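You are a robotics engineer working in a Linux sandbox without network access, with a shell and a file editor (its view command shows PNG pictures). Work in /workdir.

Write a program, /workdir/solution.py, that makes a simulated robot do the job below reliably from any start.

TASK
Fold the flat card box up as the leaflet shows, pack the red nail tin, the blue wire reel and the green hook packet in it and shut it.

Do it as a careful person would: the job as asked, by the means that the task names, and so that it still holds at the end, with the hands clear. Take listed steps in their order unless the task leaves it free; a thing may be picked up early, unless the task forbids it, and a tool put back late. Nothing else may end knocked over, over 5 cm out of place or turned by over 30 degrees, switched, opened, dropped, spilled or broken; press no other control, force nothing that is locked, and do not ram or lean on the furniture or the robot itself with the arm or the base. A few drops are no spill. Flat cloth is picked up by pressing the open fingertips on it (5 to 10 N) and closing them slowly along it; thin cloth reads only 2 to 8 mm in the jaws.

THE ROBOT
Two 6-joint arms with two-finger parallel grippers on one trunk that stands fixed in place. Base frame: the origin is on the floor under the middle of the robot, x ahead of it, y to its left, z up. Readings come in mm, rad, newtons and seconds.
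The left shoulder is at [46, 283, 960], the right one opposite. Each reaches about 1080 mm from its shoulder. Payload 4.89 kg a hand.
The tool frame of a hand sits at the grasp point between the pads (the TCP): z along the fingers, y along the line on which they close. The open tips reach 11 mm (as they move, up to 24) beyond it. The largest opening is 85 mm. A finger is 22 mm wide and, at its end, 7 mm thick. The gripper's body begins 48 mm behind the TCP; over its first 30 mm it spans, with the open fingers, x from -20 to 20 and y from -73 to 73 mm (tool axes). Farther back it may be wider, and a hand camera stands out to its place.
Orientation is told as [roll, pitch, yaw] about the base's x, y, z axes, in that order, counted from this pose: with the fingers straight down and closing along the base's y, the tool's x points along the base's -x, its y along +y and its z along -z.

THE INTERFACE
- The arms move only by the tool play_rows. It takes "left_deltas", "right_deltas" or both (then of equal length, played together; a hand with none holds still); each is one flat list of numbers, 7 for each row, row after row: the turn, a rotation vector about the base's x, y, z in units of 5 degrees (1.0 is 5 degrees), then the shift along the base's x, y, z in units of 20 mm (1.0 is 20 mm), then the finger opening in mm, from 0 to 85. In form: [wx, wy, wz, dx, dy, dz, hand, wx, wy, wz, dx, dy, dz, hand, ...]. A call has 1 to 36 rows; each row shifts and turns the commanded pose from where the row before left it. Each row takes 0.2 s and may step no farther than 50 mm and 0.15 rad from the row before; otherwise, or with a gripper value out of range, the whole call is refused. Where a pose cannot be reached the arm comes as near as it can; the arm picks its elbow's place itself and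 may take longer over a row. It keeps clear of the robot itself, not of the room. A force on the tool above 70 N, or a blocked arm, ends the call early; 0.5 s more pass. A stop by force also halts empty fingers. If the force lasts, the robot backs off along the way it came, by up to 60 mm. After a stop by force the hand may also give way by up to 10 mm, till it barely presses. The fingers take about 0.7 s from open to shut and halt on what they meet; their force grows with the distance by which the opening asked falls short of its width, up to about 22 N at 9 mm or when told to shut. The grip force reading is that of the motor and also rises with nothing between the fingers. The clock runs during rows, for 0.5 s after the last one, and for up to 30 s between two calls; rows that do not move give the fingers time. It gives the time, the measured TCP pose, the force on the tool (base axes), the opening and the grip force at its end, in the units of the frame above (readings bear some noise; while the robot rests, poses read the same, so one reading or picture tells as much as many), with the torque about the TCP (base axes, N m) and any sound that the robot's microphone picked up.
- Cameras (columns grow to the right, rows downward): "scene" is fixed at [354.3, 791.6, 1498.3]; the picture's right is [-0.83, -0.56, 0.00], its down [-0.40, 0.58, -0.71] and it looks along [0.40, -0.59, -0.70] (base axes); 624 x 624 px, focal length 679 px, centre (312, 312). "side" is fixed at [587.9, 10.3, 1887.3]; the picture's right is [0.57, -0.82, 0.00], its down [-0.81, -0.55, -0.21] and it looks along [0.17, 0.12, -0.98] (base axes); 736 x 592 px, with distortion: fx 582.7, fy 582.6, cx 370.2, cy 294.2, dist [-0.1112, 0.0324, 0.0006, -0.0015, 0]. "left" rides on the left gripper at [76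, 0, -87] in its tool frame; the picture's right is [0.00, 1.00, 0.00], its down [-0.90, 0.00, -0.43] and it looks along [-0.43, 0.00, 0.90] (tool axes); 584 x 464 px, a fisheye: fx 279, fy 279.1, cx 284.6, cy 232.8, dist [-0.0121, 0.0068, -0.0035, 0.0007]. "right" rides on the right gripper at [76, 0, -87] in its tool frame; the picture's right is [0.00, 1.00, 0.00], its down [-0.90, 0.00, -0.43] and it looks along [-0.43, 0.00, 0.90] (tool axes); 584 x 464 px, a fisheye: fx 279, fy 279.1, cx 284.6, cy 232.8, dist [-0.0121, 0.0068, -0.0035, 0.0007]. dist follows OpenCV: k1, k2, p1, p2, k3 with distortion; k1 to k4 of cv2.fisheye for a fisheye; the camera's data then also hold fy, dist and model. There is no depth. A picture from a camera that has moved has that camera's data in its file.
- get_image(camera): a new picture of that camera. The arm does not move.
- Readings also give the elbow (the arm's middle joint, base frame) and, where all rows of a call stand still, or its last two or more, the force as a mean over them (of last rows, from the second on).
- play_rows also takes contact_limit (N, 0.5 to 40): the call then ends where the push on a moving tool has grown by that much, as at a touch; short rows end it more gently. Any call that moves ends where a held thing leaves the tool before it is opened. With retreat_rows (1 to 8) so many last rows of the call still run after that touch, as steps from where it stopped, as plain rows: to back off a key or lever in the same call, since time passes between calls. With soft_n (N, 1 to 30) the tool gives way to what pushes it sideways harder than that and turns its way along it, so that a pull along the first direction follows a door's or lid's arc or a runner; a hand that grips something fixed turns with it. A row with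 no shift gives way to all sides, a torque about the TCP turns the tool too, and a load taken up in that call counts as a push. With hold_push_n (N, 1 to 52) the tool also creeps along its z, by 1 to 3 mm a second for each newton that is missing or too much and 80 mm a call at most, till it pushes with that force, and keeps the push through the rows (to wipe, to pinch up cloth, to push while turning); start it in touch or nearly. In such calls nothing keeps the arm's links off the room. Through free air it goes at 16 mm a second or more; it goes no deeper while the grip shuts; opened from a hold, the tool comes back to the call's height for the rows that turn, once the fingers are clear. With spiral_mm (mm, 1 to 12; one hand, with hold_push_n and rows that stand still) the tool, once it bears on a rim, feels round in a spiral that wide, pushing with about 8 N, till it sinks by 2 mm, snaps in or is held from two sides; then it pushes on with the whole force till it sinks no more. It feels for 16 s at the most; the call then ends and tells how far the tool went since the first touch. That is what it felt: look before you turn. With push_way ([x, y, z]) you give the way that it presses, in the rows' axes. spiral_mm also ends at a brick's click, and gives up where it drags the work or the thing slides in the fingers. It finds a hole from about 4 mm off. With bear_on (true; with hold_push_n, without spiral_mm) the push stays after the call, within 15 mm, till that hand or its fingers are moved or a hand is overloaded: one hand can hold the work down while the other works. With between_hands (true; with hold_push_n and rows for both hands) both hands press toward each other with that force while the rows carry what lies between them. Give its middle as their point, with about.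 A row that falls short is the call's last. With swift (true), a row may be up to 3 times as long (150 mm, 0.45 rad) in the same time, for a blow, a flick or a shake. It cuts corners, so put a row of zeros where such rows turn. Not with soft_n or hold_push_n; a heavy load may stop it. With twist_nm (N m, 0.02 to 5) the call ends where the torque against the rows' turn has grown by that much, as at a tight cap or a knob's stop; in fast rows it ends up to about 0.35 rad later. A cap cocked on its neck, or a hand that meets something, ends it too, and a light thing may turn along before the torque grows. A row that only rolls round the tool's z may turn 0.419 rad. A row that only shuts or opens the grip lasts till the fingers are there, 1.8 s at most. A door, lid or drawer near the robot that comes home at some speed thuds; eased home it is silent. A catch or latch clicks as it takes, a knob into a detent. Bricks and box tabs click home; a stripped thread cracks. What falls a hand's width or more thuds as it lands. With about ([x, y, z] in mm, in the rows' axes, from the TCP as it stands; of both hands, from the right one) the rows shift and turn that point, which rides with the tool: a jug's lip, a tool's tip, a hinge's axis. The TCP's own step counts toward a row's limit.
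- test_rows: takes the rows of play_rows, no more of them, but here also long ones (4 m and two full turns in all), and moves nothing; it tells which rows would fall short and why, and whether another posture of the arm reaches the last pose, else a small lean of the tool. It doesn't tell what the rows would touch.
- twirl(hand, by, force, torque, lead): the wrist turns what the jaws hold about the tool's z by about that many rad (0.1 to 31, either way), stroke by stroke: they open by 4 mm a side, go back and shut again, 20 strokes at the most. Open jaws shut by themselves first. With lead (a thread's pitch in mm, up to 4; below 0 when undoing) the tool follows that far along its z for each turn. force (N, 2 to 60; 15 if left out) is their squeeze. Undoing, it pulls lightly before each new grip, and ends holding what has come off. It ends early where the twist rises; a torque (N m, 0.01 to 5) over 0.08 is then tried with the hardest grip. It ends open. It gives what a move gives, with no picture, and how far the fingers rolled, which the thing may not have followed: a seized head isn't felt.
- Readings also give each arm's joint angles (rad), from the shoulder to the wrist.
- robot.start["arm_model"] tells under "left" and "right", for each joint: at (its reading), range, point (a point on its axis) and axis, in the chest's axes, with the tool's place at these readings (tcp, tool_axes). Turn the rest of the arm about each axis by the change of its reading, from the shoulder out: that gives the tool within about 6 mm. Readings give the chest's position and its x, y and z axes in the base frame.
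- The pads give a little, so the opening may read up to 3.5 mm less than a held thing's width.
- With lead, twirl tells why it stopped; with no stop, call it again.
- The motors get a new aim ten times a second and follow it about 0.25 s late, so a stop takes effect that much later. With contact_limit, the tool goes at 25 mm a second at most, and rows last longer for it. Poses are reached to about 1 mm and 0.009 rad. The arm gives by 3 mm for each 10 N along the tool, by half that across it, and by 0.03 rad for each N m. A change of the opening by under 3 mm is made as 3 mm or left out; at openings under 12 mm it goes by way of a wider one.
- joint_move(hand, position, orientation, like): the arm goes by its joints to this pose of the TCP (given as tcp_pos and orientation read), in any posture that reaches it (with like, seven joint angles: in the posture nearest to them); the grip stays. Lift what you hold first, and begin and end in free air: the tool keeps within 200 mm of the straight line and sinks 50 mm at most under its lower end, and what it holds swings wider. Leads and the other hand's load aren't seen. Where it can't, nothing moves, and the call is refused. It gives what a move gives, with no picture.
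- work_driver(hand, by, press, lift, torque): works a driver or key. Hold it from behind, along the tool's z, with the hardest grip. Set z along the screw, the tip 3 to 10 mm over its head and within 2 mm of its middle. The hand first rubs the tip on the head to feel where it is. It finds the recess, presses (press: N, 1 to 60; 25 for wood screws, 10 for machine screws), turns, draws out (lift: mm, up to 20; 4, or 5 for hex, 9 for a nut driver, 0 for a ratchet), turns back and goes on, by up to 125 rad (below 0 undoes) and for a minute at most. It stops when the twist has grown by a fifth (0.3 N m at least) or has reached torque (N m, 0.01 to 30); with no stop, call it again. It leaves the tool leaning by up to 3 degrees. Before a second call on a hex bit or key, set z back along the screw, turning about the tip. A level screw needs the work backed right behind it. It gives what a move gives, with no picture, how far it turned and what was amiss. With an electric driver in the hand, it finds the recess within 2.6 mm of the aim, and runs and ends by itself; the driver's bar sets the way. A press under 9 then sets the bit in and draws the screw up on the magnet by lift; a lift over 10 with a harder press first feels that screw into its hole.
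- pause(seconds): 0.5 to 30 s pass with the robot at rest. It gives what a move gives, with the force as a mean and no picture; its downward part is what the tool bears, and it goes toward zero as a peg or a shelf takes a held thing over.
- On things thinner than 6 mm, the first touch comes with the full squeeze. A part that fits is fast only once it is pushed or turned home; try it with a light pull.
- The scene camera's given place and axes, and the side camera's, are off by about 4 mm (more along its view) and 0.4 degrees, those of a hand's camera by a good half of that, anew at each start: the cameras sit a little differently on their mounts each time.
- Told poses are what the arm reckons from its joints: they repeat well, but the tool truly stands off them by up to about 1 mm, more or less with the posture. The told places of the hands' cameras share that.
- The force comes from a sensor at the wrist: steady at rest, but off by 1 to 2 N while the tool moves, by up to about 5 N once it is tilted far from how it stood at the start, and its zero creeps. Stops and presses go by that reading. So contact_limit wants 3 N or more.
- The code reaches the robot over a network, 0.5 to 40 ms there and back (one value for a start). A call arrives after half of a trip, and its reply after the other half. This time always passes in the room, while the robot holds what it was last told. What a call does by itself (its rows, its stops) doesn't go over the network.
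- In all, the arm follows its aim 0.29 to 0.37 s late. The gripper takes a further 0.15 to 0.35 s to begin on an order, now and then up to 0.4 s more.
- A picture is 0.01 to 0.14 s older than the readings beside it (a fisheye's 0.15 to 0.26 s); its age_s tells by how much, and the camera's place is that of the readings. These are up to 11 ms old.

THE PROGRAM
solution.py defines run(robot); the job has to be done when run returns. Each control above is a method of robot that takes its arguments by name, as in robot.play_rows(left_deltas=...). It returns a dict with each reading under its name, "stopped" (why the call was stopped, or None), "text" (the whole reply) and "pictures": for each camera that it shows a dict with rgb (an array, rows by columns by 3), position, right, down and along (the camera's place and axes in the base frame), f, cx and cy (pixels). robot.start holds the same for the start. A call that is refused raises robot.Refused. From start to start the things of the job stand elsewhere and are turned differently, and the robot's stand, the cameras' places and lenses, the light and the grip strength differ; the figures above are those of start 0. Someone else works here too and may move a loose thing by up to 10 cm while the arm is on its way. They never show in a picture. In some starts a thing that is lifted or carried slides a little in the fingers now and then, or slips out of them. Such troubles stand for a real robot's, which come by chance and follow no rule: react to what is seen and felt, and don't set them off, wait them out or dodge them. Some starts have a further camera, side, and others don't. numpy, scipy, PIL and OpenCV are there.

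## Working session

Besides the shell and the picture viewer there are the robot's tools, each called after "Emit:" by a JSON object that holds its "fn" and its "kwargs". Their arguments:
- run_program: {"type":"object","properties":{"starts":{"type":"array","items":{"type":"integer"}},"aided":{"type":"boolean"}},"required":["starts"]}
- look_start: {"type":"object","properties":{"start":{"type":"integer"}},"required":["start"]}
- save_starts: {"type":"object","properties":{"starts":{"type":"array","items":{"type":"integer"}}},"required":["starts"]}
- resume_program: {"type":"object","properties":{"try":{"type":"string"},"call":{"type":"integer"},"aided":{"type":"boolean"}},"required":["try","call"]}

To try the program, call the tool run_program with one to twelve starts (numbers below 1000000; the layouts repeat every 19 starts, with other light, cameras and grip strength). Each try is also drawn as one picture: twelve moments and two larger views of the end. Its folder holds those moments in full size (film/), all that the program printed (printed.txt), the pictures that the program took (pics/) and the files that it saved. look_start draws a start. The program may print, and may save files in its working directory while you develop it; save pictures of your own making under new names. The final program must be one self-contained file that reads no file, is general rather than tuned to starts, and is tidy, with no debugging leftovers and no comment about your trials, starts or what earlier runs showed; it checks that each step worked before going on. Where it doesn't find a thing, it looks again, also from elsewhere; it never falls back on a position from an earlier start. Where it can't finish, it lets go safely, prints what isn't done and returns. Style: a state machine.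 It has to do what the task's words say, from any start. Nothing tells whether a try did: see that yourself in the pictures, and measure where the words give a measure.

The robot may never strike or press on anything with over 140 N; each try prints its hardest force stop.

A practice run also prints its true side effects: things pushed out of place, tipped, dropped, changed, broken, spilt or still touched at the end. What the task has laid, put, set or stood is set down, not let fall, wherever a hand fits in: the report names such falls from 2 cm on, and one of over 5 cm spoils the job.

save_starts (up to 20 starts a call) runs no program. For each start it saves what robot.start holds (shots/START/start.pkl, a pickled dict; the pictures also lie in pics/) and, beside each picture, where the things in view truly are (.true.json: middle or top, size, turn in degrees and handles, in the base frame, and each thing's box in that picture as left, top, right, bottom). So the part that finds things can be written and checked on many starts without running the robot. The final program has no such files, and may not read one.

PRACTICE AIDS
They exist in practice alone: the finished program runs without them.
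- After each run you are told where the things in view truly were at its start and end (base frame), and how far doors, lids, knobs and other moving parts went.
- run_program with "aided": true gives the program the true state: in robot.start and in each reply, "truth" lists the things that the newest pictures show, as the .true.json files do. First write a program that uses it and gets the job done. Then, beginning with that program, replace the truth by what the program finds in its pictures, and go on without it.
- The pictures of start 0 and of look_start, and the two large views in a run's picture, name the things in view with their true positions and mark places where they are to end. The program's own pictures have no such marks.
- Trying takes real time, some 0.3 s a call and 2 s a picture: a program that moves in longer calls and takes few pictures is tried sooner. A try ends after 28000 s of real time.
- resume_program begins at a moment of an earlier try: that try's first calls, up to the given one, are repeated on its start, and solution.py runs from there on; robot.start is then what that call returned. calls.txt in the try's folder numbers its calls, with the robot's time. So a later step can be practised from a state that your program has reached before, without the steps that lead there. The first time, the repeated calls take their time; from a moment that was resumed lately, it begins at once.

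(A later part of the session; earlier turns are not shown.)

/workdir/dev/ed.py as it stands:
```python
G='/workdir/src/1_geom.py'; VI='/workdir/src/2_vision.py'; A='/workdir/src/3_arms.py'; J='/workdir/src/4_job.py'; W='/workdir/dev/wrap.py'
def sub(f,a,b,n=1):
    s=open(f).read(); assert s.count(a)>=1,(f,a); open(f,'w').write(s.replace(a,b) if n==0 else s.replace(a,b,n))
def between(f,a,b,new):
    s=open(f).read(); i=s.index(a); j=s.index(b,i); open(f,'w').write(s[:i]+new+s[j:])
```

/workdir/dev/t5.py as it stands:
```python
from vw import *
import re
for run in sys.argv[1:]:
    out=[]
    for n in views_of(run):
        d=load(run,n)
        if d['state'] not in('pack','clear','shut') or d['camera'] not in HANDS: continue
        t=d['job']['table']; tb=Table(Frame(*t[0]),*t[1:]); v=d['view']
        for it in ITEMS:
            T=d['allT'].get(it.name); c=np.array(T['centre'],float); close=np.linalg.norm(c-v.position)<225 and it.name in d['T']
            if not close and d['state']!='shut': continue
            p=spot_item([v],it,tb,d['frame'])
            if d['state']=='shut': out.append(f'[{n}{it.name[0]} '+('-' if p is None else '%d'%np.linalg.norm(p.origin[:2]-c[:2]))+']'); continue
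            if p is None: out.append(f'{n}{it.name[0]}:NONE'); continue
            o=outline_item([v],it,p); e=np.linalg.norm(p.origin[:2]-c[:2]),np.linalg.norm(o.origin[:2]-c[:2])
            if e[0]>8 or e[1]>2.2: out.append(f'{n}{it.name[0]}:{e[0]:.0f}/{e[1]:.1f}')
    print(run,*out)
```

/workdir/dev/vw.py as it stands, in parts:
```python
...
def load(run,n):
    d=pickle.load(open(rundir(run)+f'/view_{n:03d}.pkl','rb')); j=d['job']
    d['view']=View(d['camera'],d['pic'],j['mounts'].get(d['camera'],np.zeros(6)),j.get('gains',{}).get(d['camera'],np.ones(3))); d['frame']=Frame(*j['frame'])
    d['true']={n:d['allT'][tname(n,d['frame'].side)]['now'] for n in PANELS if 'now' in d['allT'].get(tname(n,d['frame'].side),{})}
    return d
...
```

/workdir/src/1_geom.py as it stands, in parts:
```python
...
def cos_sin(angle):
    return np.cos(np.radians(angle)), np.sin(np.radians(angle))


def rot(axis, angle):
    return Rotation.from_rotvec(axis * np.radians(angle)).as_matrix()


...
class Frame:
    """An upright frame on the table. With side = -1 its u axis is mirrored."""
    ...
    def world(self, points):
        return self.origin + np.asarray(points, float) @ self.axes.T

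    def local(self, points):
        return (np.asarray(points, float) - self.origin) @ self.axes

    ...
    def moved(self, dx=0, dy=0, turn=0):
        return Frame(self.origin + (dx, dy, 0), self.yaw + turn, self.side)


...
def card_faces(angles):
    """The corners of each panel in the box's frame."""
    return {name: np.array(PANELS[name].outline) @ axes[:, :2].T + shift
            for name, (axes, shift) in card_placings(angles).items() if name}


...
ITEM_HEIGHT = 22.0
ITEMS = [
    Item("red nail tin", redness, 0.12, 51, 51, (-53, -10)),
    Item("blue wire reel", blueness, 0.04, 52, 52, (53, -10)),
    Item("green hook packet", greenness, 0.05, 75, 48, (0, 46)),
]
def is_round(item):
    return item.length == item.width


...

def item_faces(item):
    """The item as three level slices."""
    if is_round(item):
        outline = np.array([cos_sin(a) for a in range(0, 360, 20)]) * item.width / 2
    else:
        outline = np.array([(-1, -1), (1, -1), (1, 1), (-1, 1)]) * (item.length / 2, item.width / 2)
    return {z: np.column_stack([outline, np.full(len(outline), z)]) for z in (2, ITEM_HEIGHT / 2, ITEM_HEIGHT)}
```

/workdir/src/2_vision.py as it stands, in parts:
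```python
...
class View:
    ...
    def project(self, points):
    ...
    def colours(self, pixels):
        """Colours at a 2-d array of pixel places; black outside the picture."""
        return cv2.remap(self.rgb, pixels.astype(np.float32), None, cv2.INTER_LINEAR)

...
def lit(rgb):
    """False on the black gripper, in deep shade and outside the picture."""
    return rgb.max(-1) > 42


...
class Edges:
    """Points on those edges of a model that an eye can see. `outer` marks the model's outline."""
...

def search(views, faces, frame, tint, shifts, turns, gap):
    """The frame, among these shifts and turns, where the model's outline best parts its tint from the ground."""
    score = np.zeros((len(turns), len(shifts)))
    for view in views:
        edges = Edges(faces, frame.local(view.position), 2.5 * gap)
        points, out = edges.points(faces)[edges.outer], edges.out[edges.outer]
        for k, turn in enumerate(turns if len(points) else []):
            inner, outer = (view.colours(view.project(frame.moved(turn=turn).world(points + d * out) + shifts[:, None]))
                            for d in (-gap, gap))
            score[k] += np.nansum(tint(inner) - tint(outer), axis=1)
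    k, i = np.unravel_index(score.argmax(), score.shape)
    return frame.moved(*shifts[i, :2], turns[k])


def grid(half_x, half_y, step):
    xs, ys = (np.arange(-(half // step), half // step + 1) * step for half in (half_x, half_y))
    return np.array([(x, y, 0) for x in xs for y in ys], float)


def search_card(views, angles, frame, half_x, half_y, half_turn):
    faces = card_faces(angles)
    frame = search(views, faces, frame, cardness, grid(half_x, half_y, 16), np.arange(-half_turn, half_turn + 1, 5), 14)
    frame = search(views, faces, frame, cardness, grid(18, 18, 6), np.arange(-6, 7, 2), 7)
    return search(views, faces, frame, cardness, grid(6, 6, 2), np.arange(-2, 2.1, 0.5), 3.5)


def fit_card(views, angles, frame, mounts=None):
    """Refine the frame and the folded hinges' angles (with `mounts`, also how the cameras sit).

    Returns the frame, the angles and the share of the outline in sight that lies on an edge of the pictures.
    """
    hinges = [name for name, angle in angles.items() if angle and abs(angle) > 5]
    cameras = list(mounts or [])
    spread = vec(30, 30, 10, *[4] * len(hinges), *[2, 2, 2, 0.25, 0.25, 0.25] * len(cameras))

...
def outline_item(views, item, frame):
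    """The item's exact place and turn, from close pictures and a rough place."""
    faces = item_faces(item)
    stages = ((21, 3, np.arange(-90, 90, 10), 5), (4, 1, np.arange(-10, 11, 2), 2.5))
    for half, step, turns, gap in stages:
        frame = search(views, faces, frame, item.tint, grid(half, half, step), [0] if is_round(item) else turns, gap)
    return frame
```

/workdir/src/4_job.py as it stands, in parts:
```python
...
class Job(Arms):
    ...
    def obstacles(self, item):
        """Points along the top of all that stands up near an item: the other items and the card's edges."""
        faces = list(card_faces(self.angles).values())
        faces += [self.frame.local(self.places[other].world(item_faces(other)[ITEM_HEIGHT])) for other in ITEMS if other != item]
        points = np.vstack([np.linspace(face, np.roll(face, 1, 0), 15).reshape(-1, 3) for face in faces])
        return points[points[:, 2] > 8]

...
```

```bash
cd /workdir; PYTHONPATH=dev python3 - <<'E'
from ed import *
s=open(G).read(); i=s.index('def item_faces'); open(G,'w').write(s[:i]+'''def item_faces(item, on_edge=False):
    """The item as a prism that lies flat, or stands on its edge with its axis along v."""
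    if is_round(item):
        outline = np.array([cos_sin(a) for a in range(0, 360, 20)]) * item.width / 2
    else:
        outline = np.array([(-1, -1), (1, -1), (1, 1), (-1, 1)]) * (item.length / 2, item.width / 2)
    low, top = (np.column_stack([outline, np.full(len(outline), z)]) for z in (2, ITEM_HEIGHT))
    faces = {"low": low, "top": top, **{k: np.array([low[k - 1], low[k], top[k], top[k - 1]]) for k in range(len(top))}}
    if on_edge:
        return {name: (face - (0, item.width / 2, ITEM_HEIGHT / 2)) @ rot(U, 90) for name, face in faces.items()}
    return faces
''')
between(VI,'def search(views','def grid(','''def search(views, faces, frame, contrast, shifts, turns, gap):
    """The frame, among these shifts and turns, with the best contrast across the model's outline; and that contrast."""
    score, count = np.zeros((len(turns), len(shifts))), 0
    for view in views:
        edges = Edges(faces, frame.local(view.position), 2.5 * gap)
        points, out = edges.points(faces)[edges.outer], edges.out[edges.outer]
        count += len(points)
        for k, turn in enumerate(turns if len(points) else []):
            inner, outer = (view.colours(view.project(frame.moved(turn=turn).world(points + d * out) + shifts[:, None]))
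                            for d in (-gap, gap))
            score[k] += np.nansum(contrast(inner, outer), axis=1)
    k, i = np.unravel_index(score.argmax(), score.shape)
    return frame.moved(*shifts[i, :2], turns[k]), score.max() / max(count, 1)


def more_of(tint):
    return lambda inner, outer: tint(inner) - tint(outer)


def unlike(inner, outer):
    """From 0 to 1, how much two colours differ in hue."""
    inner_hue, outer_hue = (rgb / (rgb.sum(-1, keepdims=True) + 10) for rgb in (inner, outer))
    return np.minimum(np.linalg.norm(inner_hue - outer_hue, axis=-1) / 0.1, 1) * (inner.max(-1) > 25) * lit(outer)


''')
between(VI,'def search_card','def fit_card','''def search_card(views, angles, frame, half_x, half_y, half_turn):
    stages = ((grid(half_x, half_y, 16), np.arange(-half_turn, half_turn + 1, 5), 14),
              (grid(18, 18, 6), np.arange(-6, 7, 2), 7),
              (grid(6, 6, 2), np.arange(-2, 2.1, 0.5), 3.5))
    for stage in stages:
        frame = search(views, card_faces(angles), frame, more_of(cardness), *stage)[0]
    return frame


''')
sub(VI,'''        frame = search(views, faces, frame, item.tint, grid(half, half, step), [0] if is_round(item) else turns, gap)
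    return frame
''','''        frame = search(views, faces, frame, more_of(item.tint), grid(half, half, step),
                       [0] if is_round(item) else turns, gap)[0]
    return frame


def find_on_edge(views, item, rough):
    """The item's frame, if it stands on its edge near this rough place."""
    def best_fit(shapes):
        fits = []
        for faces in shapes:
            trials = (search(views, faces, rough.moved(turn=turn), unlike, grid(48, 48, 6), [0], 5) for turn in range(0, 180, 15))
            frame = max(trials, key=lambda fit: fit[1])[0]
            fits.append(search(views, faces, frame, unlike, grid(6, 6, 1.5), np.arange(-8, 9, 4), 2.5))
        return max(fits, key=lambda fit: fit[1])

    frame, score = best_fit(item_faces(way, True) for way in {item, item._replace(length=item.width, width=item.length)})
    return frame if score > max(0.5, best_fit([item_faces(item)])[1]) else None
''')
sub(J,'item_faces(other)[ITEM_HEIGHT]','item_faces(other)["top"]')
E
cat > dev/t8.py <<'E'
from vw import *
import time
def test(run,ns,k):
    D=[load(run,n) for n in ns]; V_=[d['view'] for d in D]; it=ITEMS[k]; T=D[-1]['allT'][it.name]; rough=Frame((T['centre'][0]+12,T['centre'][1]-17,D[0]['frame'].origin[2]))
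    global search; log=[]; s0=search
    def s1(*a):
        r=s0(*a)
        if a[-1]==2.5: log.append(round(r[1],2))
        return r
    import vw; vw.search=s1; t=time.time(); f=vw.find_on_edge(V_,it,rough); vw.search=s0
    print(run,ns,it.name,'tilt',T.get('tilt'),'yaw',T['yaw'],log,f and (f.origin[:2]-T['centre'][:2],f.yaw),round(time.time()-t,1))
if __name__=='__main__':
    test('37_6',[255,258,261],1); test('36_4',[244,250,253],1); test('36_4',[244,250,253],0); test('37_6',[223,226,229],1); test('36_2',[259,262],2)
E
cd dev; python3 t8.py; python3 t5.py 36_2 36_4 42_6 | sed 's/\[[^]]*\]//g'
```

```text
37_6 [255, 258, 261] blue wire reel tilt 90 yaw 17.0 [np.float64(0.45), np.float64(0.27)] None 0.8
36_4 [244, 250, 253] blue wire reel tilt 0 yaw 79.0 [np.float64(0.36), np.float64(0.54)] None 0.8
36_4 [244, 250, 253] red nail tin tilt 0 yaw -12.0 [np.float64(0.6), np.float64(0.78)] None 0.9
37_6 [223, 226, 229] blue wire reel tilt 90 yaw 17.0 [np.float64(0.39), np.float64(0.41)] None 0.8
36_2 [259, 262] green hook packet tilt 0 yaw -43.0 [np.float64(0.41), np.float64(0.46), np.float64(0.66)] None 0.5
36_2 243g:12/0.8 259g:12/1.3 262g:11/0.7 272g:12/1.0               
36_4 20r:NONE 228r:5/2.6 244b:3/2.4 253b:6/2.3 269g:12/1.5               
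42_6 204r:NONE 206r:NONE 212r:5/3.3 243b:48/44.0 245b:47/53.1 257g:11/0.5 262r:6/3.4 262g:23/46.4 265r:6/3.4 265g:22/46.5 271r:5/2.8 271g:11/2.0 274r:4/3.1 277b:11/1.5 277g:20/0.3                  
```

```bash
cd /workdir && wc -l src/*.py && cat src/1_geom.py
```

```text
  186 src/1_geom.py
  328 src/2_vision.py
  144 src/3_arms.py
  760 src/4_job.py
 1418 total
"""Fold the flat card box, pack the tin, the reel and the packet in it, and shut it.

Lengths are in mm, angles in degrees, forces in newtons. Most places are given in the box's own
frame: u across the box (away from the robot), v along it (toward the lid), z up from the table.
"""
import re
from collections import Counter, namedtuple

import cv2
import numpy as np
from scipy.optimize import least_squares
from scipy.spatial.transform import Rotation


# ---------------------------------------------------------------- geometry

def vec(*values):
    return np.array(values, float)


U, V, UP = np.eye(3)
TOOL_DOWN = np.diag([-1.0, 1.0, -1.0])


def unit(a):
    return a / (np.linalg.norm(a, axis=-1, keepdims=True) + 1e-9)


def cos_sin(angle):
    return np.cos(np.radians(angle)), np.sin(np.radians(angle))


def rot(axis, angle):
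    return Rotation.from_rotvec(axis * np.radians(angle)).as_matrix()


def wrap(angle, period=360):
    return (angle + period / 2) % period - period / 2


def aim(ahead=0, aside=0, spin=0):
    """Tool axes for fingers that point down, tipped toward +u and +v, and spun about themselves."""
    return rot(U, aside) @ rot(V, -ahead) @ rot(UP, spin) @ TOOL_DOWN


class Frame:
    """An upright frame on the table. With side = -1 its u axis is mirrored."""

    def __init__(self, origin, yaw=0.0, side=1):
        self.origin, self.yaw, self.side = vec(*origin), yaw, side
        self.axes = rot(UP, yaw) @ np.diag([side, 1.0, 1.0])

    def world(self, points):
        return self.origin + np.asarray(points, float) @ self.axes.T

    def local(self, points):
        return (np.asarray(points, float) - self.origin) @ self.axes

    def tool_world(self, tool):
        return self.axes @ tool @ np.diag([1, self.side, 1])

    def tool_local(self, tool):
        return self.axes.T @ tool @ np.diag([1, self.side, 1])

    def moved(self, dx=0, dy=0, turn=0):
        return Frame(self.origin + (dx, dy, 0), self.yaw + turn, self.side)


# ---------------------------------------------------------------- the card and the things to pack

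TABLE_HEIGHT = 740.0                 # nominal; the survey measures it
TABLE_TINT = (0.92, 1.0, 1.06)
CARD = 3.0                           # thickness; the hinges lie in its middle
HALF_U, HALF_V, WALL = 101.5, 91.5, 53.2
EAR_V, EAR_LENGTH = 88.2, 60.0
WALL_TOP, INNER_WALL = 6.6, 51.6
LID_HALF, LID_LENGTH, WING, FLAP = 97.0, 173.0, 45.0, 45.0
RIM = WALL + CARD                    # height of the finished box
LID_V = HALF_V + WALL
FLAP_V = LID_V + LID_LENGTH

Panel = namedtuple("Panel", "parent hinge outward outline")


def card_panels():
    """The flat blank: each panel's parent, a point on its hinge, the way it extends, and its outline."""
    def strip(parent, v0, v1, half0, half1):
        return Panel(parent, v0 * V, np.sign(v1) * V, [(-half0, v0), (half0, v0), (half1, v1), (-half1, v1)])

    top = -HALF_V - WALL
    end = top - WALL_TOP - INNER_WALL
    panels = {
        "base": strip(None, -HALF_V, HALF_V, HALF_U, HALF_U),
        "front wall": strip("base", -HALF_V, top, HALF_U, HALF_U),
        "wall top": strip("front wall", top, top - WALL_TOP, 99, 99),
        "inner wall": strip("wall top", top - WALL_TOP, end, 97, 97),
        "back wall": strip("base", HALF_V, LID_V, HALF_U, HALF_U),
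        "lid": strip("back wall", LID_V, FLAP_V, LID_HALF, LID_HALF),
        "flap": strip("lid", FLAP_V, FLAP_V + FLAP, 92, 80.5),
    }
    for name, su in (("far", 1), ("near", -1)):
        def mirrored(outline, sv=1):
            return [(su * u, sv * v) for u, v in outline]
        rim, tip, edge = HALF_U + WALL, EAR_V + EAR_LENGTH, LID_HALF + WING
        panels[f"{name} side"] = Panel("base", su * HALF_U * U, su * U, mirrored(
            [(HALF_U, -EAR_V), (rim, -EAR_V), (rim, EAR_V), (HALF_U, EAR_V)]))
        for where, sv in (("front", -1), ("back", 1)):
            panels[f"{name} {where} ear"] = Panel(f"{name} side", sv * EAR_V * V, sv * V, mirrored(
                [(104, EAR_V), (153, EAR_V), (153, 129), (143, tip), (104, tip)], sv))
        panels[f"{name} wing"] = Panel("lid", su * LID_HALF * U, su * U, mirrored(
            [(LID_HALF, 150), (108, 154), (119, 163), (133, 181), (edge, 203), (edge, 297), (LID_HALF, 311)]))
        panels[f"{name} tab"] = Panel("inner wall", end * V, -V, mirrored(
            [(38, end), (72, end), (71, end - 3), (39, end - 3)]))
    return panels


PANELS = card_panels()


def card_placings(angles):
    """Each panel's turn and shift from the flat blank, with the hinges at these angles.

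    A hinge that is not named lies flat. One whose angle is None is left out, with all that hangs on it.
    """
    placings = {None: (np.eye(3), UP * CARD / 2)}
    for name, panel in PANELS.items():
        if panel.parent in placings and angles.get(name, 0) is not None:
            axes, shift = placings[panel.parent]
            fold = rot(np.cross(panel.outward, UP), angles[name]) if angles.get(name) else np.eye(3)
            placings[name] = axes @ fold, shift + axes @ (panel.hinge - fold @ panel.hinge)
    return placings


def card_faces(angles):
    """The corners of each panel in the box's frame."""
    return {name: np.array(PANELS[name].outline) @ axes[:, :2].T + shift
            for name, (axes, shift) in card_placings(angles).items() if name}


def carried_by(name):
    """The panel and all that hang on it."""
    return [name] + [n for child, panel in PANELS.items() if panel.parent == name for n in carried_by(child)]


def redness(rgb):
    return (rgb[..., 0] - rgb[..., 1]) / (rgb[..., 0] + rgb[..., 1] + 15)


def blueness(rgb):
    return (rgb[..., 2] - rgb[..., 0]) / (rgb[..., 2] + rgb[..., 0] + 15)


def greenness(rgb):
    rest = (rgb[..., 0] + rgb[..., 2]) / 2
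    return (rgb[..., 1] - rest) / (rgb[..., 1] + rest + 15)


# `contrast` is the least by which its tint stands out; `spot` is its place in the box.
Item = namedtuple("Item", "name tint contrast length width spot")
ITEM_HEIGHT = 22.0
ITEMS = [
    Item("red nail tin", redness, 0.12, 51, 51, (-53, -10)),
    Item("blue wire reel", blueness, 0.04, 52, 52, (53, -10)),
    Item("green hook packet", greenness, 0.05, 75, 48, (0, 46)),
]


def is_round(item):
    return item.length == item.width


def item_radius(item):
    return item.width / 2 if is_round(item) else np.hypot(item.length, item.width) / 2


def item_faces(item, on_edge=False):
    """The item as a prism that lies flat, or stands on its edge with its axis along v."""
    if is_round(item):
        outline = np.array([cos_sin(a) for a in range(0, 360, 20)]) * item.width / 2
    else:
        outline = np.array([(-1, -1), (1, -1), (1, 1), (-1, 1)]) * (item.length / 2, item.width / 2)
    low, top = (np.column_stack([outline, np.full(len(outline), z)]) for z in (2, ITEM_HEIGHT))
    faces = {"low": low, "top": top, **{k: np.array([low[k - 1], low[k], top[k], top[k - 1]]) for k in range(len(top))}}
    if on_edge:
        return {name: (face - (0, item.width / 2, ITEM_HEIGHT / 2)) @ rot(U, 90) for name, face in faces.items()}
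    return faces
```

```bash
cd /workdir && cat src/2_vision.py
```

```text
# ---------------------------------------------------------------- seeing

class View:
    """One picture with its camera. `mount` corrects the camera's told place and turn, `gains` its colour cast."""

    def __init__(self, name, picture, mount, gains):
        self.name, self.data = name, picture
        self.rgb = cv2.GaussianBlur(np.float32(picture["rgb"] * gains), (0, 0), 0.7)
        self.remount(mount)

    def remount(self, mount):
        told = np.array([self.data[k] for k in ("right", "down", "along")], float).T
        self.position = np.array(self.data["position"], float) + told @ mount[:3]
        self.axes = told @ Rotation.from_rotvec(np.radians(mount[3:])).as_matrix()

    def project(self, points):
        data = self.data
        x, y, z = np.moveaxis((points - self.position) @ self.axes, -1, 0)
        if data.get("model") == "fisheye":
            r = np.hypot(x, y) + 1e-9
            angle = np.arctan2(r, z)
            scale = angle * np.polyval([*data["dist"][::-1], 1], angle ** 2) / r
            a, b, seen = x * scale, y * scale, angle < 1.0
        else:
            a, b = x / np.maximum(z, 1), y / np.maximum(z, 1)
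            k1, k2, p1, p2, k3 = data.get("dist", [0] * 5)
            r2 = np.minimum(a * a + b * b, 9)
            scale, seen = np.polyval([k3, k2, k1, 1], r2), r2 < 1
            a, b = (a * scale + 2 * p1 * a * b + p2 * (r2 + 2 * a * a),
                    b * scale + 2 * p2 * a * b + p1 * (r2 + 2 * b * b))
        pixels = np.stack([data["f"] * a + data["cx"], data.get("fy", data["f"]) * b + data["cy"]], -1)
        return np.where(seen[..., None], pixels - 0.5, -1000.0)

    def colours(self, pixels):
        """Colours at a 2-d array of pixel places; black outside the picture."""
        return cv2.remap(self.rgb, pixels.astype(np.float32), None, cv2.INTER_LINEAR)

    def plan(self, frame, us, vs, z=0):
        """The picture laid on a level plane: a row for each u, a column for each v."""
        return self.colours(self.project(frame.world(np.stack(np.broadcast_arrays(us[:, None], vs, z), -1))))


def lit(rgb):
    """False on the black gripper, in deep shade and outside the picture."""
    return rgb.max(-1) > 42


def cardness(rgb):
    return np.where(lit(rgb), np.clip(-8 * (blueness(rgb) + 0.07), -1, 1), np.nan)


def colour_gains(views):
    """Gains that give the table, the bluest large thing before the robot, its own colour in these pictures."""
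    rgb = np.array([view.plan(Frame((0, 0, TABLE_HEIGHT)), np.arange(670.0, 950, 5), np.arange(-420.0, 520, 5))
                    for view in views])
    rgb = rgb[lit(rgb)]
    table = np.median(rgb[blueness(rgb) > np.percentile(blueness(rgb), 75)], axis=0)
    return vec(*TABLE_TINT) * table[1] / table


def face_normal(corners):
    return unit(np.cross(corners[1] - corners[0], corners[2] - corners[1]))


def first_hit(faces, eye, points):
    """How far the rays from the eye through the points run to the first face, in units of their length."""
    rays, nearest = points - eye, np.full(len(points), np.inf)
    for corners in faces.values():
        normal = face_normal(corners)
        run = (corners[0] - eye) @ normal / (rays @ normal + 1e-12)
        inward = np.cross(normal, np.roll(corners, -1, 0) - corners)
        inside = ((eye + run[:, None] * rays) @ inward.T >= (corners * inward).sum(1)).all(1)
        nearest = np.where(inside & (run > 0), np.minimum(nearest, run), nearest)
    return nearest


class Edges:
    """Points on those edges of a model that an eye can see. `outer` marks the model's outline."""

    def __init__(self, faces, eye, spacing, names=None, thickness=CARD):
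        corners = np.vstack(list(faces.values()))
        rows, start = [], 0
        for name, face in faces.items():
            normal = face_normal(face)
            for i in range(len(face) if names is None or name in names else 0):
                j = (i + 1) % len(face)
                count = max(1, round(np.linalg.norm(face[j] - face[i]) / spacing))
                rows += [(start + i, start + j, (k + 0.5) / count, *normal) for k in range(count)]
            start += len(face)
        rows = np.array(rows)
        first, second, share, normal = rows[:, 0].astype(int), rows[:, 1].astype(int), rows[:, 2:3], rows[:, 3:]
        along = unit(corners[second] - corners[first])
        points = corners[first] + share * (corners[second] - corners[first])
        out = unit(np.cross(along, points - eye))
        out *= np.sign((out * np.cross(along, normal)).sum(1, keepdims=True))
        bulge = out * np.abs((out * normal).sum(1, keepdims=True)) * thickness / 2
        depth = np.linalg.norm(points - eye, axis=1)
        behind = np.minimum(*[(first_hit(faces, eye, points + gap * out) - 1) * depth for gap in (1.5, 4.5)])
        keep = behind > 9
        self.first, self.second, self.share, self.bulge = first[keep], second[keep], share[keep], bulge[keep]
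        self.out, self.along, self.outer = out[keep], along[keep], np.isinf(behind[keep])

    def points(self, faces):
        corners = np.vstack(list(faces.values()))
        return corners[self.first] + self.share * (corners[self.second] - corners[self.first]) + self.bulge

    def profiles(self, view, frame, faces, reach):
        """Each point's pixel, its outward direction in the picture and the colours across it, by half pixels."""
        points = self.points(faces)
        pixels, ahead, out = (view.project(frame.world(points + d)) for d in (0, self.along, self.out))
        normal = unit((ahead - pixels)[:, ::-1] * (1, -1))
        normal *= np.sign((normal * (out - pixels)).sum(1, keepdims=True))
        steps = np.arange(-2 * reach, 2 * reach + 1) / 2
        return pixels, normal, view.colours(pixels[:, None] + steps[:, None] * normal[:, None])


def edge_strength(colours):
    """Relative change of colour over two pixels along profiles; nil next to anything unlit."""
    a, b = colours[:, :-4], colours[:, 4:]
    strength = np.linalg.norm(a - b, axis=-1) / (np.linalg.norm(colours, axis=-1).mean(1, keepdims=True) + 30)
    return strength * lit(a) * lit(b)


def match_edges(view, frame, faces, edges, reach):
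    """For each edge point: the picture's strongest edge near it, whether there is one, and if it is in sight."""
    pixels, normal, colours = edges.profiles(view, frame, faces, reach + 2)
    strength = edge_strength(colours)
    steps = (np.arange(strength.shape[1]) - strength.shape[1] // 2) / 2
    best = (strength * np.exp(-0.5 * (steps / reach) ** 2))[:, 2:-2].argmax(1) + 2
    before, peak, after = (strength[np.arange(len(best)), best + k] for k in (-2, 0, 2))
    offset = steps[best] + np.clip(0.5 * (after - before) / (2 * peak - before - after + 1e-6), -0.7, 0.7)
    in_sight = lit(colours).all(1)
    found = in_sight & (peak > 0.08) & (peak > np.maximum(before, after))
    return pixels + offset[:, None] * normal, normal, found, in_sight


def search(views, faces, frame, contrast, shifts, turns, gap):
    """The frame, among these shifts and turns, with the best contrast across the model's outline; and that contrast."""
    score, count = np.zeros((len(turns), len(shifts))), 0
    for view in views:
        edges = Edges(faces, frame.local(view.position), 2.5 * gap)
        points, out = edges.points(faces)[edges.outer], edges.out[edges.outer]
        count += len(points)
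        for k, turn in enumerate(turns if len(points) else []):
            inner, outer = (view.colours(view.project(frame.moved(turn=turn).world(points + d * out) + shifts[:, None]))
                            for d in (-gap, gap))
            score[k] += np.nansum(contrast(inner, outer), axis=1)
    k, i = np.unravel_index(score.argmax(), score.shape)
    return frame.moved(*shifts[i, :2], turns[k]), score.max() / max(count, 1)


def more_of(tint):
    return lambda inner, outer: tint(inner) - tint(outer)


def unlike(inner, outer):
    """From 0 to 1, how much two colours differ in hue."""
    inner_hue, outer_hue = (rgb / (rgb.sum(-1, keepdims=True) + 10) for rgb in (inner, outer))
    return np.minimum(np.linalg.norm(inner_hue - outer_hue, axis=-1) / 0.1, 1) * (inner.max(-1) > 25) * lit(outer)


def grid(half_x, half_y, step):
    xs, ys = (np.arange(-(half // step), half // step + 1) * step for half in (half_x, half_y))
    return np.array([(x, y, 0) for x in xs for y in ys], float)


def search_card(views, angles, frame, half_x, half_y, half_turn):
    stages = ((grid(half_x, half_y, 16), np.arange(-half_turn, half_turn + 1, 5), 14),
              (grid(18, 18, 6), np.arange(-6, 7, 2), 7),
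              (grid(6, 6, 2), np.arange(-2, 2.1, 0.5), 3.5))
    for stage in stages:
        frame = search(views, card_faces(angles), frame, more_of(cardness), *stage)[0]
    return frame


def fit_card(views, angles, frame, mounts=None):
    """Refine the frame and the folded hinges' angles (with `mounts`, also how the cameras sit).

    Returns the frame, the angles and the share of the outline in sight that lies on an edge of the pictures.
    """
    hinges = [name for name, angle in angles.items() if angle and abs(angle) > 5]
    cameras = list(mounts or [])
    spread = vec(30, 30, 10, *[4] * len(hinges), *[2, 2, 2, 0.25, 0.25, 0.25] * len(cameras))

    def model(x):
        x = x * spread
        for name, mount in zip(cameras, x[3 + len(hinges):].reshape(-1, 6)):
            mounts[name] = mount
        for view in views if mounts else []:
            view.remount(mounts[view.name])
        return frame.moved(*x[:3]), {**angles, **{n: angles[n] + d for n, d in zip(hinges, x[3:])}}

    def misses(x):
        pose, folds = model(x)
        faces = card_faces(folds)
        return np.concatenate([((view.project(pose.world(edges.points(faces))) - pixels) * normal).sum(1)[found & edges.outer]
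                               for view, edges, (pixels, normal, found, _) in matches])

    def cost(x):
        miss = misses(x)
        return np.concatenate([np.sign(miss) * np.sqrt(np.log1p((2 * miss / 0.8) ** 2 / 4)), x])

    x = np.zeros(len(spread))
    for reach in (6, 4, 3):
        pose, folds = model(x)
        faces, matches = card_faces(folds), []
        for view in views:
            edges = Edges(faces, pose.local(view.position), 5)
            matches.append((view, edges, match_edges(view, pose, faces, edges, reach)))
        x = least_squares(cost, x, max_nfev=12).x
    in_sight = sum((match[3] & edges.outer).sum() for _, edges, match in matches)
    return (*model(x), (np.abs(misses(x)) < 1.5).sum() / max(in_sight, 60))


def hinge_angle(views, angles, frame, name, trials):
    """The trial angle at which the panel's free edges show best; and how well.

    An edge that is seen in line with the hinge tells nothing, since the hinge shows as an edge at any angle.
    """
    panel = PANELS[name]
    axes, shift = card_placings(angles)[panel.parent]
    hinge, axis = axes @ panel.hinge + shift, axes @ np.cross(panel.outward, UP)
    scores = []
    for angle in trials:
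        faces, score = card_faces({**angles, name: angle}), 0.0
        for view in views:
            eye = frame.local(view.position)
            edges = Edges(faces, eye, 4, [name])
            if len(edges.share):
                colours = edges.profiles(view, frame, faces, 4)[2]
                strength = edge_strength(colours)[:, 4:-4].max(1)
                off_hinge = np.abs(unit(edges.points(faces) - eye) @ unit(np.cross(axis, hinge - eye))) > 0.025
                score += ((np.minimum(strength, 0.2) / 0.2 - 0.4) * lit(colours).all(1) * off_hinge).sum()
        scores.append(score)
    scores, trials = np.array(scores), np.array(trials)
    best = scores.argmax()
    near = (np.abs(trials - trials[best]) <= 6) & (scores >= scores[best] - 0.15 * abs(scores[best]))
    return float(trials[near].mean()), scores[best]


# The frame's origin lies on the table's front edge; `right` and `left` are the v of its ends.
Table = namedtuple("Table", "frame right left")


def find_table(views, card):
    """The front edge and the ends of the blue table that the card lies on."""
    def blue(frame, us, vs):
        plans = np.array([view.plan(frame, us, vs) for view in views])
        return (np.clip(blueness(plans), -0.15, 0.1) * lit(plans)).sum(0) / (lit(plans).sum(0) + 1e-3)

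    def rise(profile):
        return profile[4:] - profile[:-4]

    us, vs, trials = np.arange(-320.0, 0), np.arange(-540.0, 541, 6), []
    for yaw in np.arange(-8, 8.1, 0.5):
        frame = Frame((card.origin[0], 0, card.origin[2]), yaw)
        steps = rise(blue(frame, us, vs).mean(1))
        trials.append((steps.max(), yaw, frame.world((us[steps.argmax() + 2], 0, 0))))
    strength, yaw, origin = max(trials, key=lambda trial: trial[0])
    if strength < 0.04:
        return None
    frame, vs = Frame(origin, yaw), np.arange(-900.0, 901, 3)
    plans = np.array([view.plan(frame, np.arange(10.0, 450, 5), vs) for view in views])
    is_blue = lit(plans) & (blueness(plans) > -0.03) & (greenness(plans) < 0.06)
    on_table = vs[is_blue.sum((0, 1)) > 0.3 * lit(plans).sum((0, 1)) + 10]
    if not len(on_table):
        return None
    right, left = np.percentile(on_table, (0.5, 99.5))
    return Table(frame, right, left)


def spot_item(views, item, table, box):
    """Where on the table or in the box the item's tint stands out most against all that is round it, or None."""
    step = 3
    us, vs = np.arange(-108.0, 520, step), np.arange(table.right - 60, table.left + 60, step)
    places = table.frame.world(np.stack(np.broadcast_arrays(us[:, None], vs, 16), -1))
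    in_box = (np.abs(box.local(places)[..., :2]) < (HALF_U, HALF_V)).all(-1)
    total, weights = 0, 0
    for view in views:
        rgb = view.plan(table.frame, us, vs, 16)
        tint = item.tint(rgb)
        seen = (lit(rgb) | (tint > item.contrast)).astype(np.float32)

        def mean(size):
            cover = cv2.blur(seen, (size, size))
            return cv2.blur(tint * seen, (size, size)) / (cover + 1e-3), cover > 0.7

        (inner, inner_seen), (outer, outer_seen) = mean(11), mean(5)
        ring = [tuple(np.round(vec(*cos_sin(a)) * (item_radius(item) + 30) / step).astype(int)) for a in range(0, 360, 45)]
        around = np.array([np.roll(np.where(outer_seen, outer, -1), shift, (0, 1)) for shift in ring])
        distance = np.linalg.norm(places - view.position, axis=-1)
        ringed = (around > -1).sum(0) >= np.where(in_box, 3, 6)
        weight = inner_seen * ringed * ((view.position[2] - places[..., 2]) / distance) ** 6
        bare = inner_seen & (us > 0)[:, None] & (blueness(rgb) > 0)
        ground = np.maximum(around.max(0), np.where(in_box, -1, np.median(tint[bare]) if bare.any() else -1))
        total, weights = total + weight * (inner - ground), weights + weight
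    score = total / (weights + 0.02) * (in_box | (us > 0)[:, None] & (vs > table.right) & (vs < table.left))
    if score.max() < item.contrast:
        return None
    best = np.unravel_index(score.argmax(), score.shape)
    blob = (np.linalg.norm(places - places[best], axis=-1) < 30) & (score > 0.7 * score.max())
    return Frame((*places[blob].mean(0)[:2], table.frame.origin[2]))


def outline_item(views, item, frame):
    """The item's exact place and turn, from close pictures and a rough place."""
    faces = item_faces(item)
    stages = ((21, 3, np.arange(-90, 90, 10), 5), (4, 1, np.arange(-10, 11, 2), 2.5))
    for half, step, turns, gap in stages:
        frame = search(views, faces, frame, more_of(item.tint), grid(half, half, step),
                       [0] if is_round(item) else turns, gap)[0]
    return frame


def find_on_edge(views, item, rough):
    """The item's frame, if it stands on its edge near this rough place."""
    def best_fit(shapes):
        fits = []
        for faces in shapes:
            trials = (search(views, faces, rough.moved(turn=turn), unlike, grid(48, 48, 6), [0], 5) for turn in range(0, 180, 15))
            frame = max(trials, key=lambda fit: fit[1])[0]
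            fits.append(search(views, faces, frame, unlike, grid(6, 6, 1.5), np.arange(-8, 9, 4), 2.5))
        return max(fits, key=lambda fit: fit[1])

    frame, score = best_fit(item_faces(way, True) for way in {item, item._replace(length=item.width, width=item.length)})
    return frame if score > max(0.5, best_fit([item_faces(item)])[1]) else None
```

```bash
cd /workdir && cat src/3_arms.py
```

```text
# ---------------------------------------------------------------- moving

class Setback(Exception):
    """A step did not go as it should."""


# Where the fingertips are (the middle between them), the tool's axes, and how far apart they stand.
Pose = namedtuple("Pose", "tip tool opening", defaults=[0.0])
HANDS = ("left", "right")
FINGER_HALF_WIDTH, FINGER_THICKNESS, WIDE_OPEN = 11.0, 7.0, 85.0
WRIST_TO_TIP, WRIST_RANGE = 266.0, 890.0


def tip_reach(opening):
    """How far the fingertips stand beyond the tool's point: they swing forward as they close."""
    return np.sqrt(57.5 ** 2 - (opening / 2 - 5.65) ** 2) - 33


class Arms:
    """Both arms, moved by their fingertips in the frame `self.frame`."""

    def __init__(self, robot):
        self.robot, self.reply = robot, robot.start
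        self.frame = Frame((0, 0, TABLE_HEIGHT))
        self.aims, self.carrying, self.heard = {}, False, ""
        self.openings = {hand: min(self.width(hand), WIDE_OPEN) for hand in HANDS}
        self.mounts = {hand: np.zeros(6) for hand in HANDS}
        self.gains = {hand: np.ones(3) for hand in HANDS}
        self.bases = {hand: vec(*robot.start["chest position"]) + robot.start["arm_model"][hand]["point"][0] for hand in HANDS}
        for hand in HANDS:
            self.sync(hand)

    def call(self, control, **arguments):
        try:
            self.reply = getattr(self.robot, control)(**arguments)
        except self.robot.Refused as refusal:
            raise Setback(f"a move was refused: {refusal}")
        self.heard += " ".join(re.findall(r"heard:.*", self.reply["text"]))

    def wait(self, seconds):
        self.call("pause", seconds=seconds)

    def view(self, hand):
        return View(hand, self.robot.get_image(camera=hand)["pictures"][hand], self.mounts[hand], self.gains[hand])

    def width(self, hand):
        return max(self.reply[f"{hand}_width"], 0.0)

    def measured(self, hand):
        tool = Rotation.from_euler("xyz", self.reply[f"{hand}_orientation"]).as_matrix() @ TOOL_DOWN
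        return vec(*self.reply[f"{hand}_tcp_pos"]), tool

    def sync(self, hand):
        self.aims[hand] = self.measured(hand)

    def at(self, hand):
        point, tool = self.measured(hand)
        tip = self.frame.local(point + tool[:, 2] * tip_reach(self.width(hand)))
        return Pose(tip, self.frame.tool_local(tool), self.openings[hand])

    def overreach(self, hand, pose):
        """By what shift the pose lies beyond the arm's easy reach."""
        wrist = pose.tip - WRIST_TO_TIP * pose.tool[:, 2] - self.frame.local(self.bases[hand])
        level_range = np.sqrt(WRIST_RANGE ** 2 - wrist[2] ** 2)
        return unit(wrist * (1, 1, 0)) * max(np.hypot(*wrist[:2]) - level_range, 0)

    def within_reach(self, hand, pose):
        return pose._replace(tip=pose.tip - self.overreach(hand, pose))

    def rows(self, routes, step, jaws):
        """Rows for the hands' routes, played leg by leg together; and for each row, its leg."""
        rows, legs = {hand: [] for hand in routes}, []
        for leg in range(max(map(len, routes.values()))):
            ends, count = {}, 1
            for hand, route in routes.items():
                pose = route[min(leg, len(route) - 1)]
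                point, tool = self.aims[hand]
                tip, opening = point + tool[:, 2] * tip_reach(self.openings[hand]), self.openings[hand]
                shift = self.frame.world(pose.tip) - tip
                turn = Rotation.from_matrix(self.frame.tool_world(pose.tool) @ tool.T).as_rotvec()
                ends[hand] = tip, tool, opening, shift, turn, pose.opening
                count = max(count, np.linalg.norm(shift) / step, np.linalg.norm(turn) / 0.13)
            count = int(np.ceil(count - 1e-6))
            legs += [leg] * count
            for hand, (tip, tool, opening, shift, turn, last_opening) in ends.items():
                for share in np.arange(1, count + 1) / count:
                    axes = Rotation.from_rotvec(share * turn).as_matrix() @ tool
                    point = tip + share * shift - axes[:, 2] * tip_reach(opening + share * (last_opening - opening))
                    rows[hand].append([*(np.degrees(turn) / count / 5), *((point - self.aims[hand][0]) / 20),
                                       last_opening if jaws is None else jaws])
                    self.aims[hand] = point, axes
                self.openings[hand] = last_opening
        return rows, legs

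    def move(self, routes, step=35, settle=0, jaws=None, push=None, **options):
        """Play the routes, `step` mm a row at most, and then `settle` still rows. True if it ended at a touch.

        `jaws` is an opening to ask for instead of the poses' own; `push` is a force to keep up.
        """
        rows, legs = self.rows(routes, step, jaws)
        if push is not None:
            options.update(hold_push_n=float(np.linalg.norm(push)), push_way=(self.frame.axes @ unit(push)).tolist())
        for hand in rows:
            rows[hand] += [[0] * 6 + rows[hand][-1][6:]] * settle
        for first in range(0, len(legs) + settle, 36):
            deltas = {f"{hand}_deltas": [float(x) for row in rows[hand][first:first + 36] for x in row] for hand in rows}
            self.call("play_rows", **deltas, **options)
            stopped, short = self.reply["stopped"], "out of reach" in self.reply["text"]
            if stopped or short or push is not None:
                for hand in rows:
                    self.sync(hand)
            if stopped and "as much as was asked" in stopped:
                return True
            if stopped and "held thing left" in stopped:
                if self.carrying:
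                    self.carrying = False
                    raise Setback("the thing has slipped out of the fingers")
                leg = legs[min(first + int(re.search(r"row (\d+)", stopped).group(1)), len(legs)) - 1]
                rest = {hand: route[min(leg, len(route) - 1):] for hand, route in routes.items()}
                return self.move(rest, step, settle, jaws, **options)
            if stopped or short:
                raise Setback(stopped or "a pose was out of reach")
        return False

    def go(self, hand, *route, **options):
        return self.move({hand: route}, **options)

    def hop(self, goals, height=110, **options):
        """Up, across and down."""
        routes = {}
        for hand, goal in goals.items():
            here = self.at(hand)
            routes[hand] = [pose._replace(tip=vec(*pose.tip[:2], max(pose.tip[2], height))) for pose in (here, goal)] + [goal]
        self.move(routes, **options)

    def shift(self, hand, by, **options):
        here = self.at(hand)
        return self.go(hand, here._replace(tip=here.tip + by), **options)

    def feel(self, hand, pose, step=3, **options):
        """Go slowly toward the pose; True if the hand met something."""
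        return self.go(hand, pose, step=step, contact_limit=4, **options)
```

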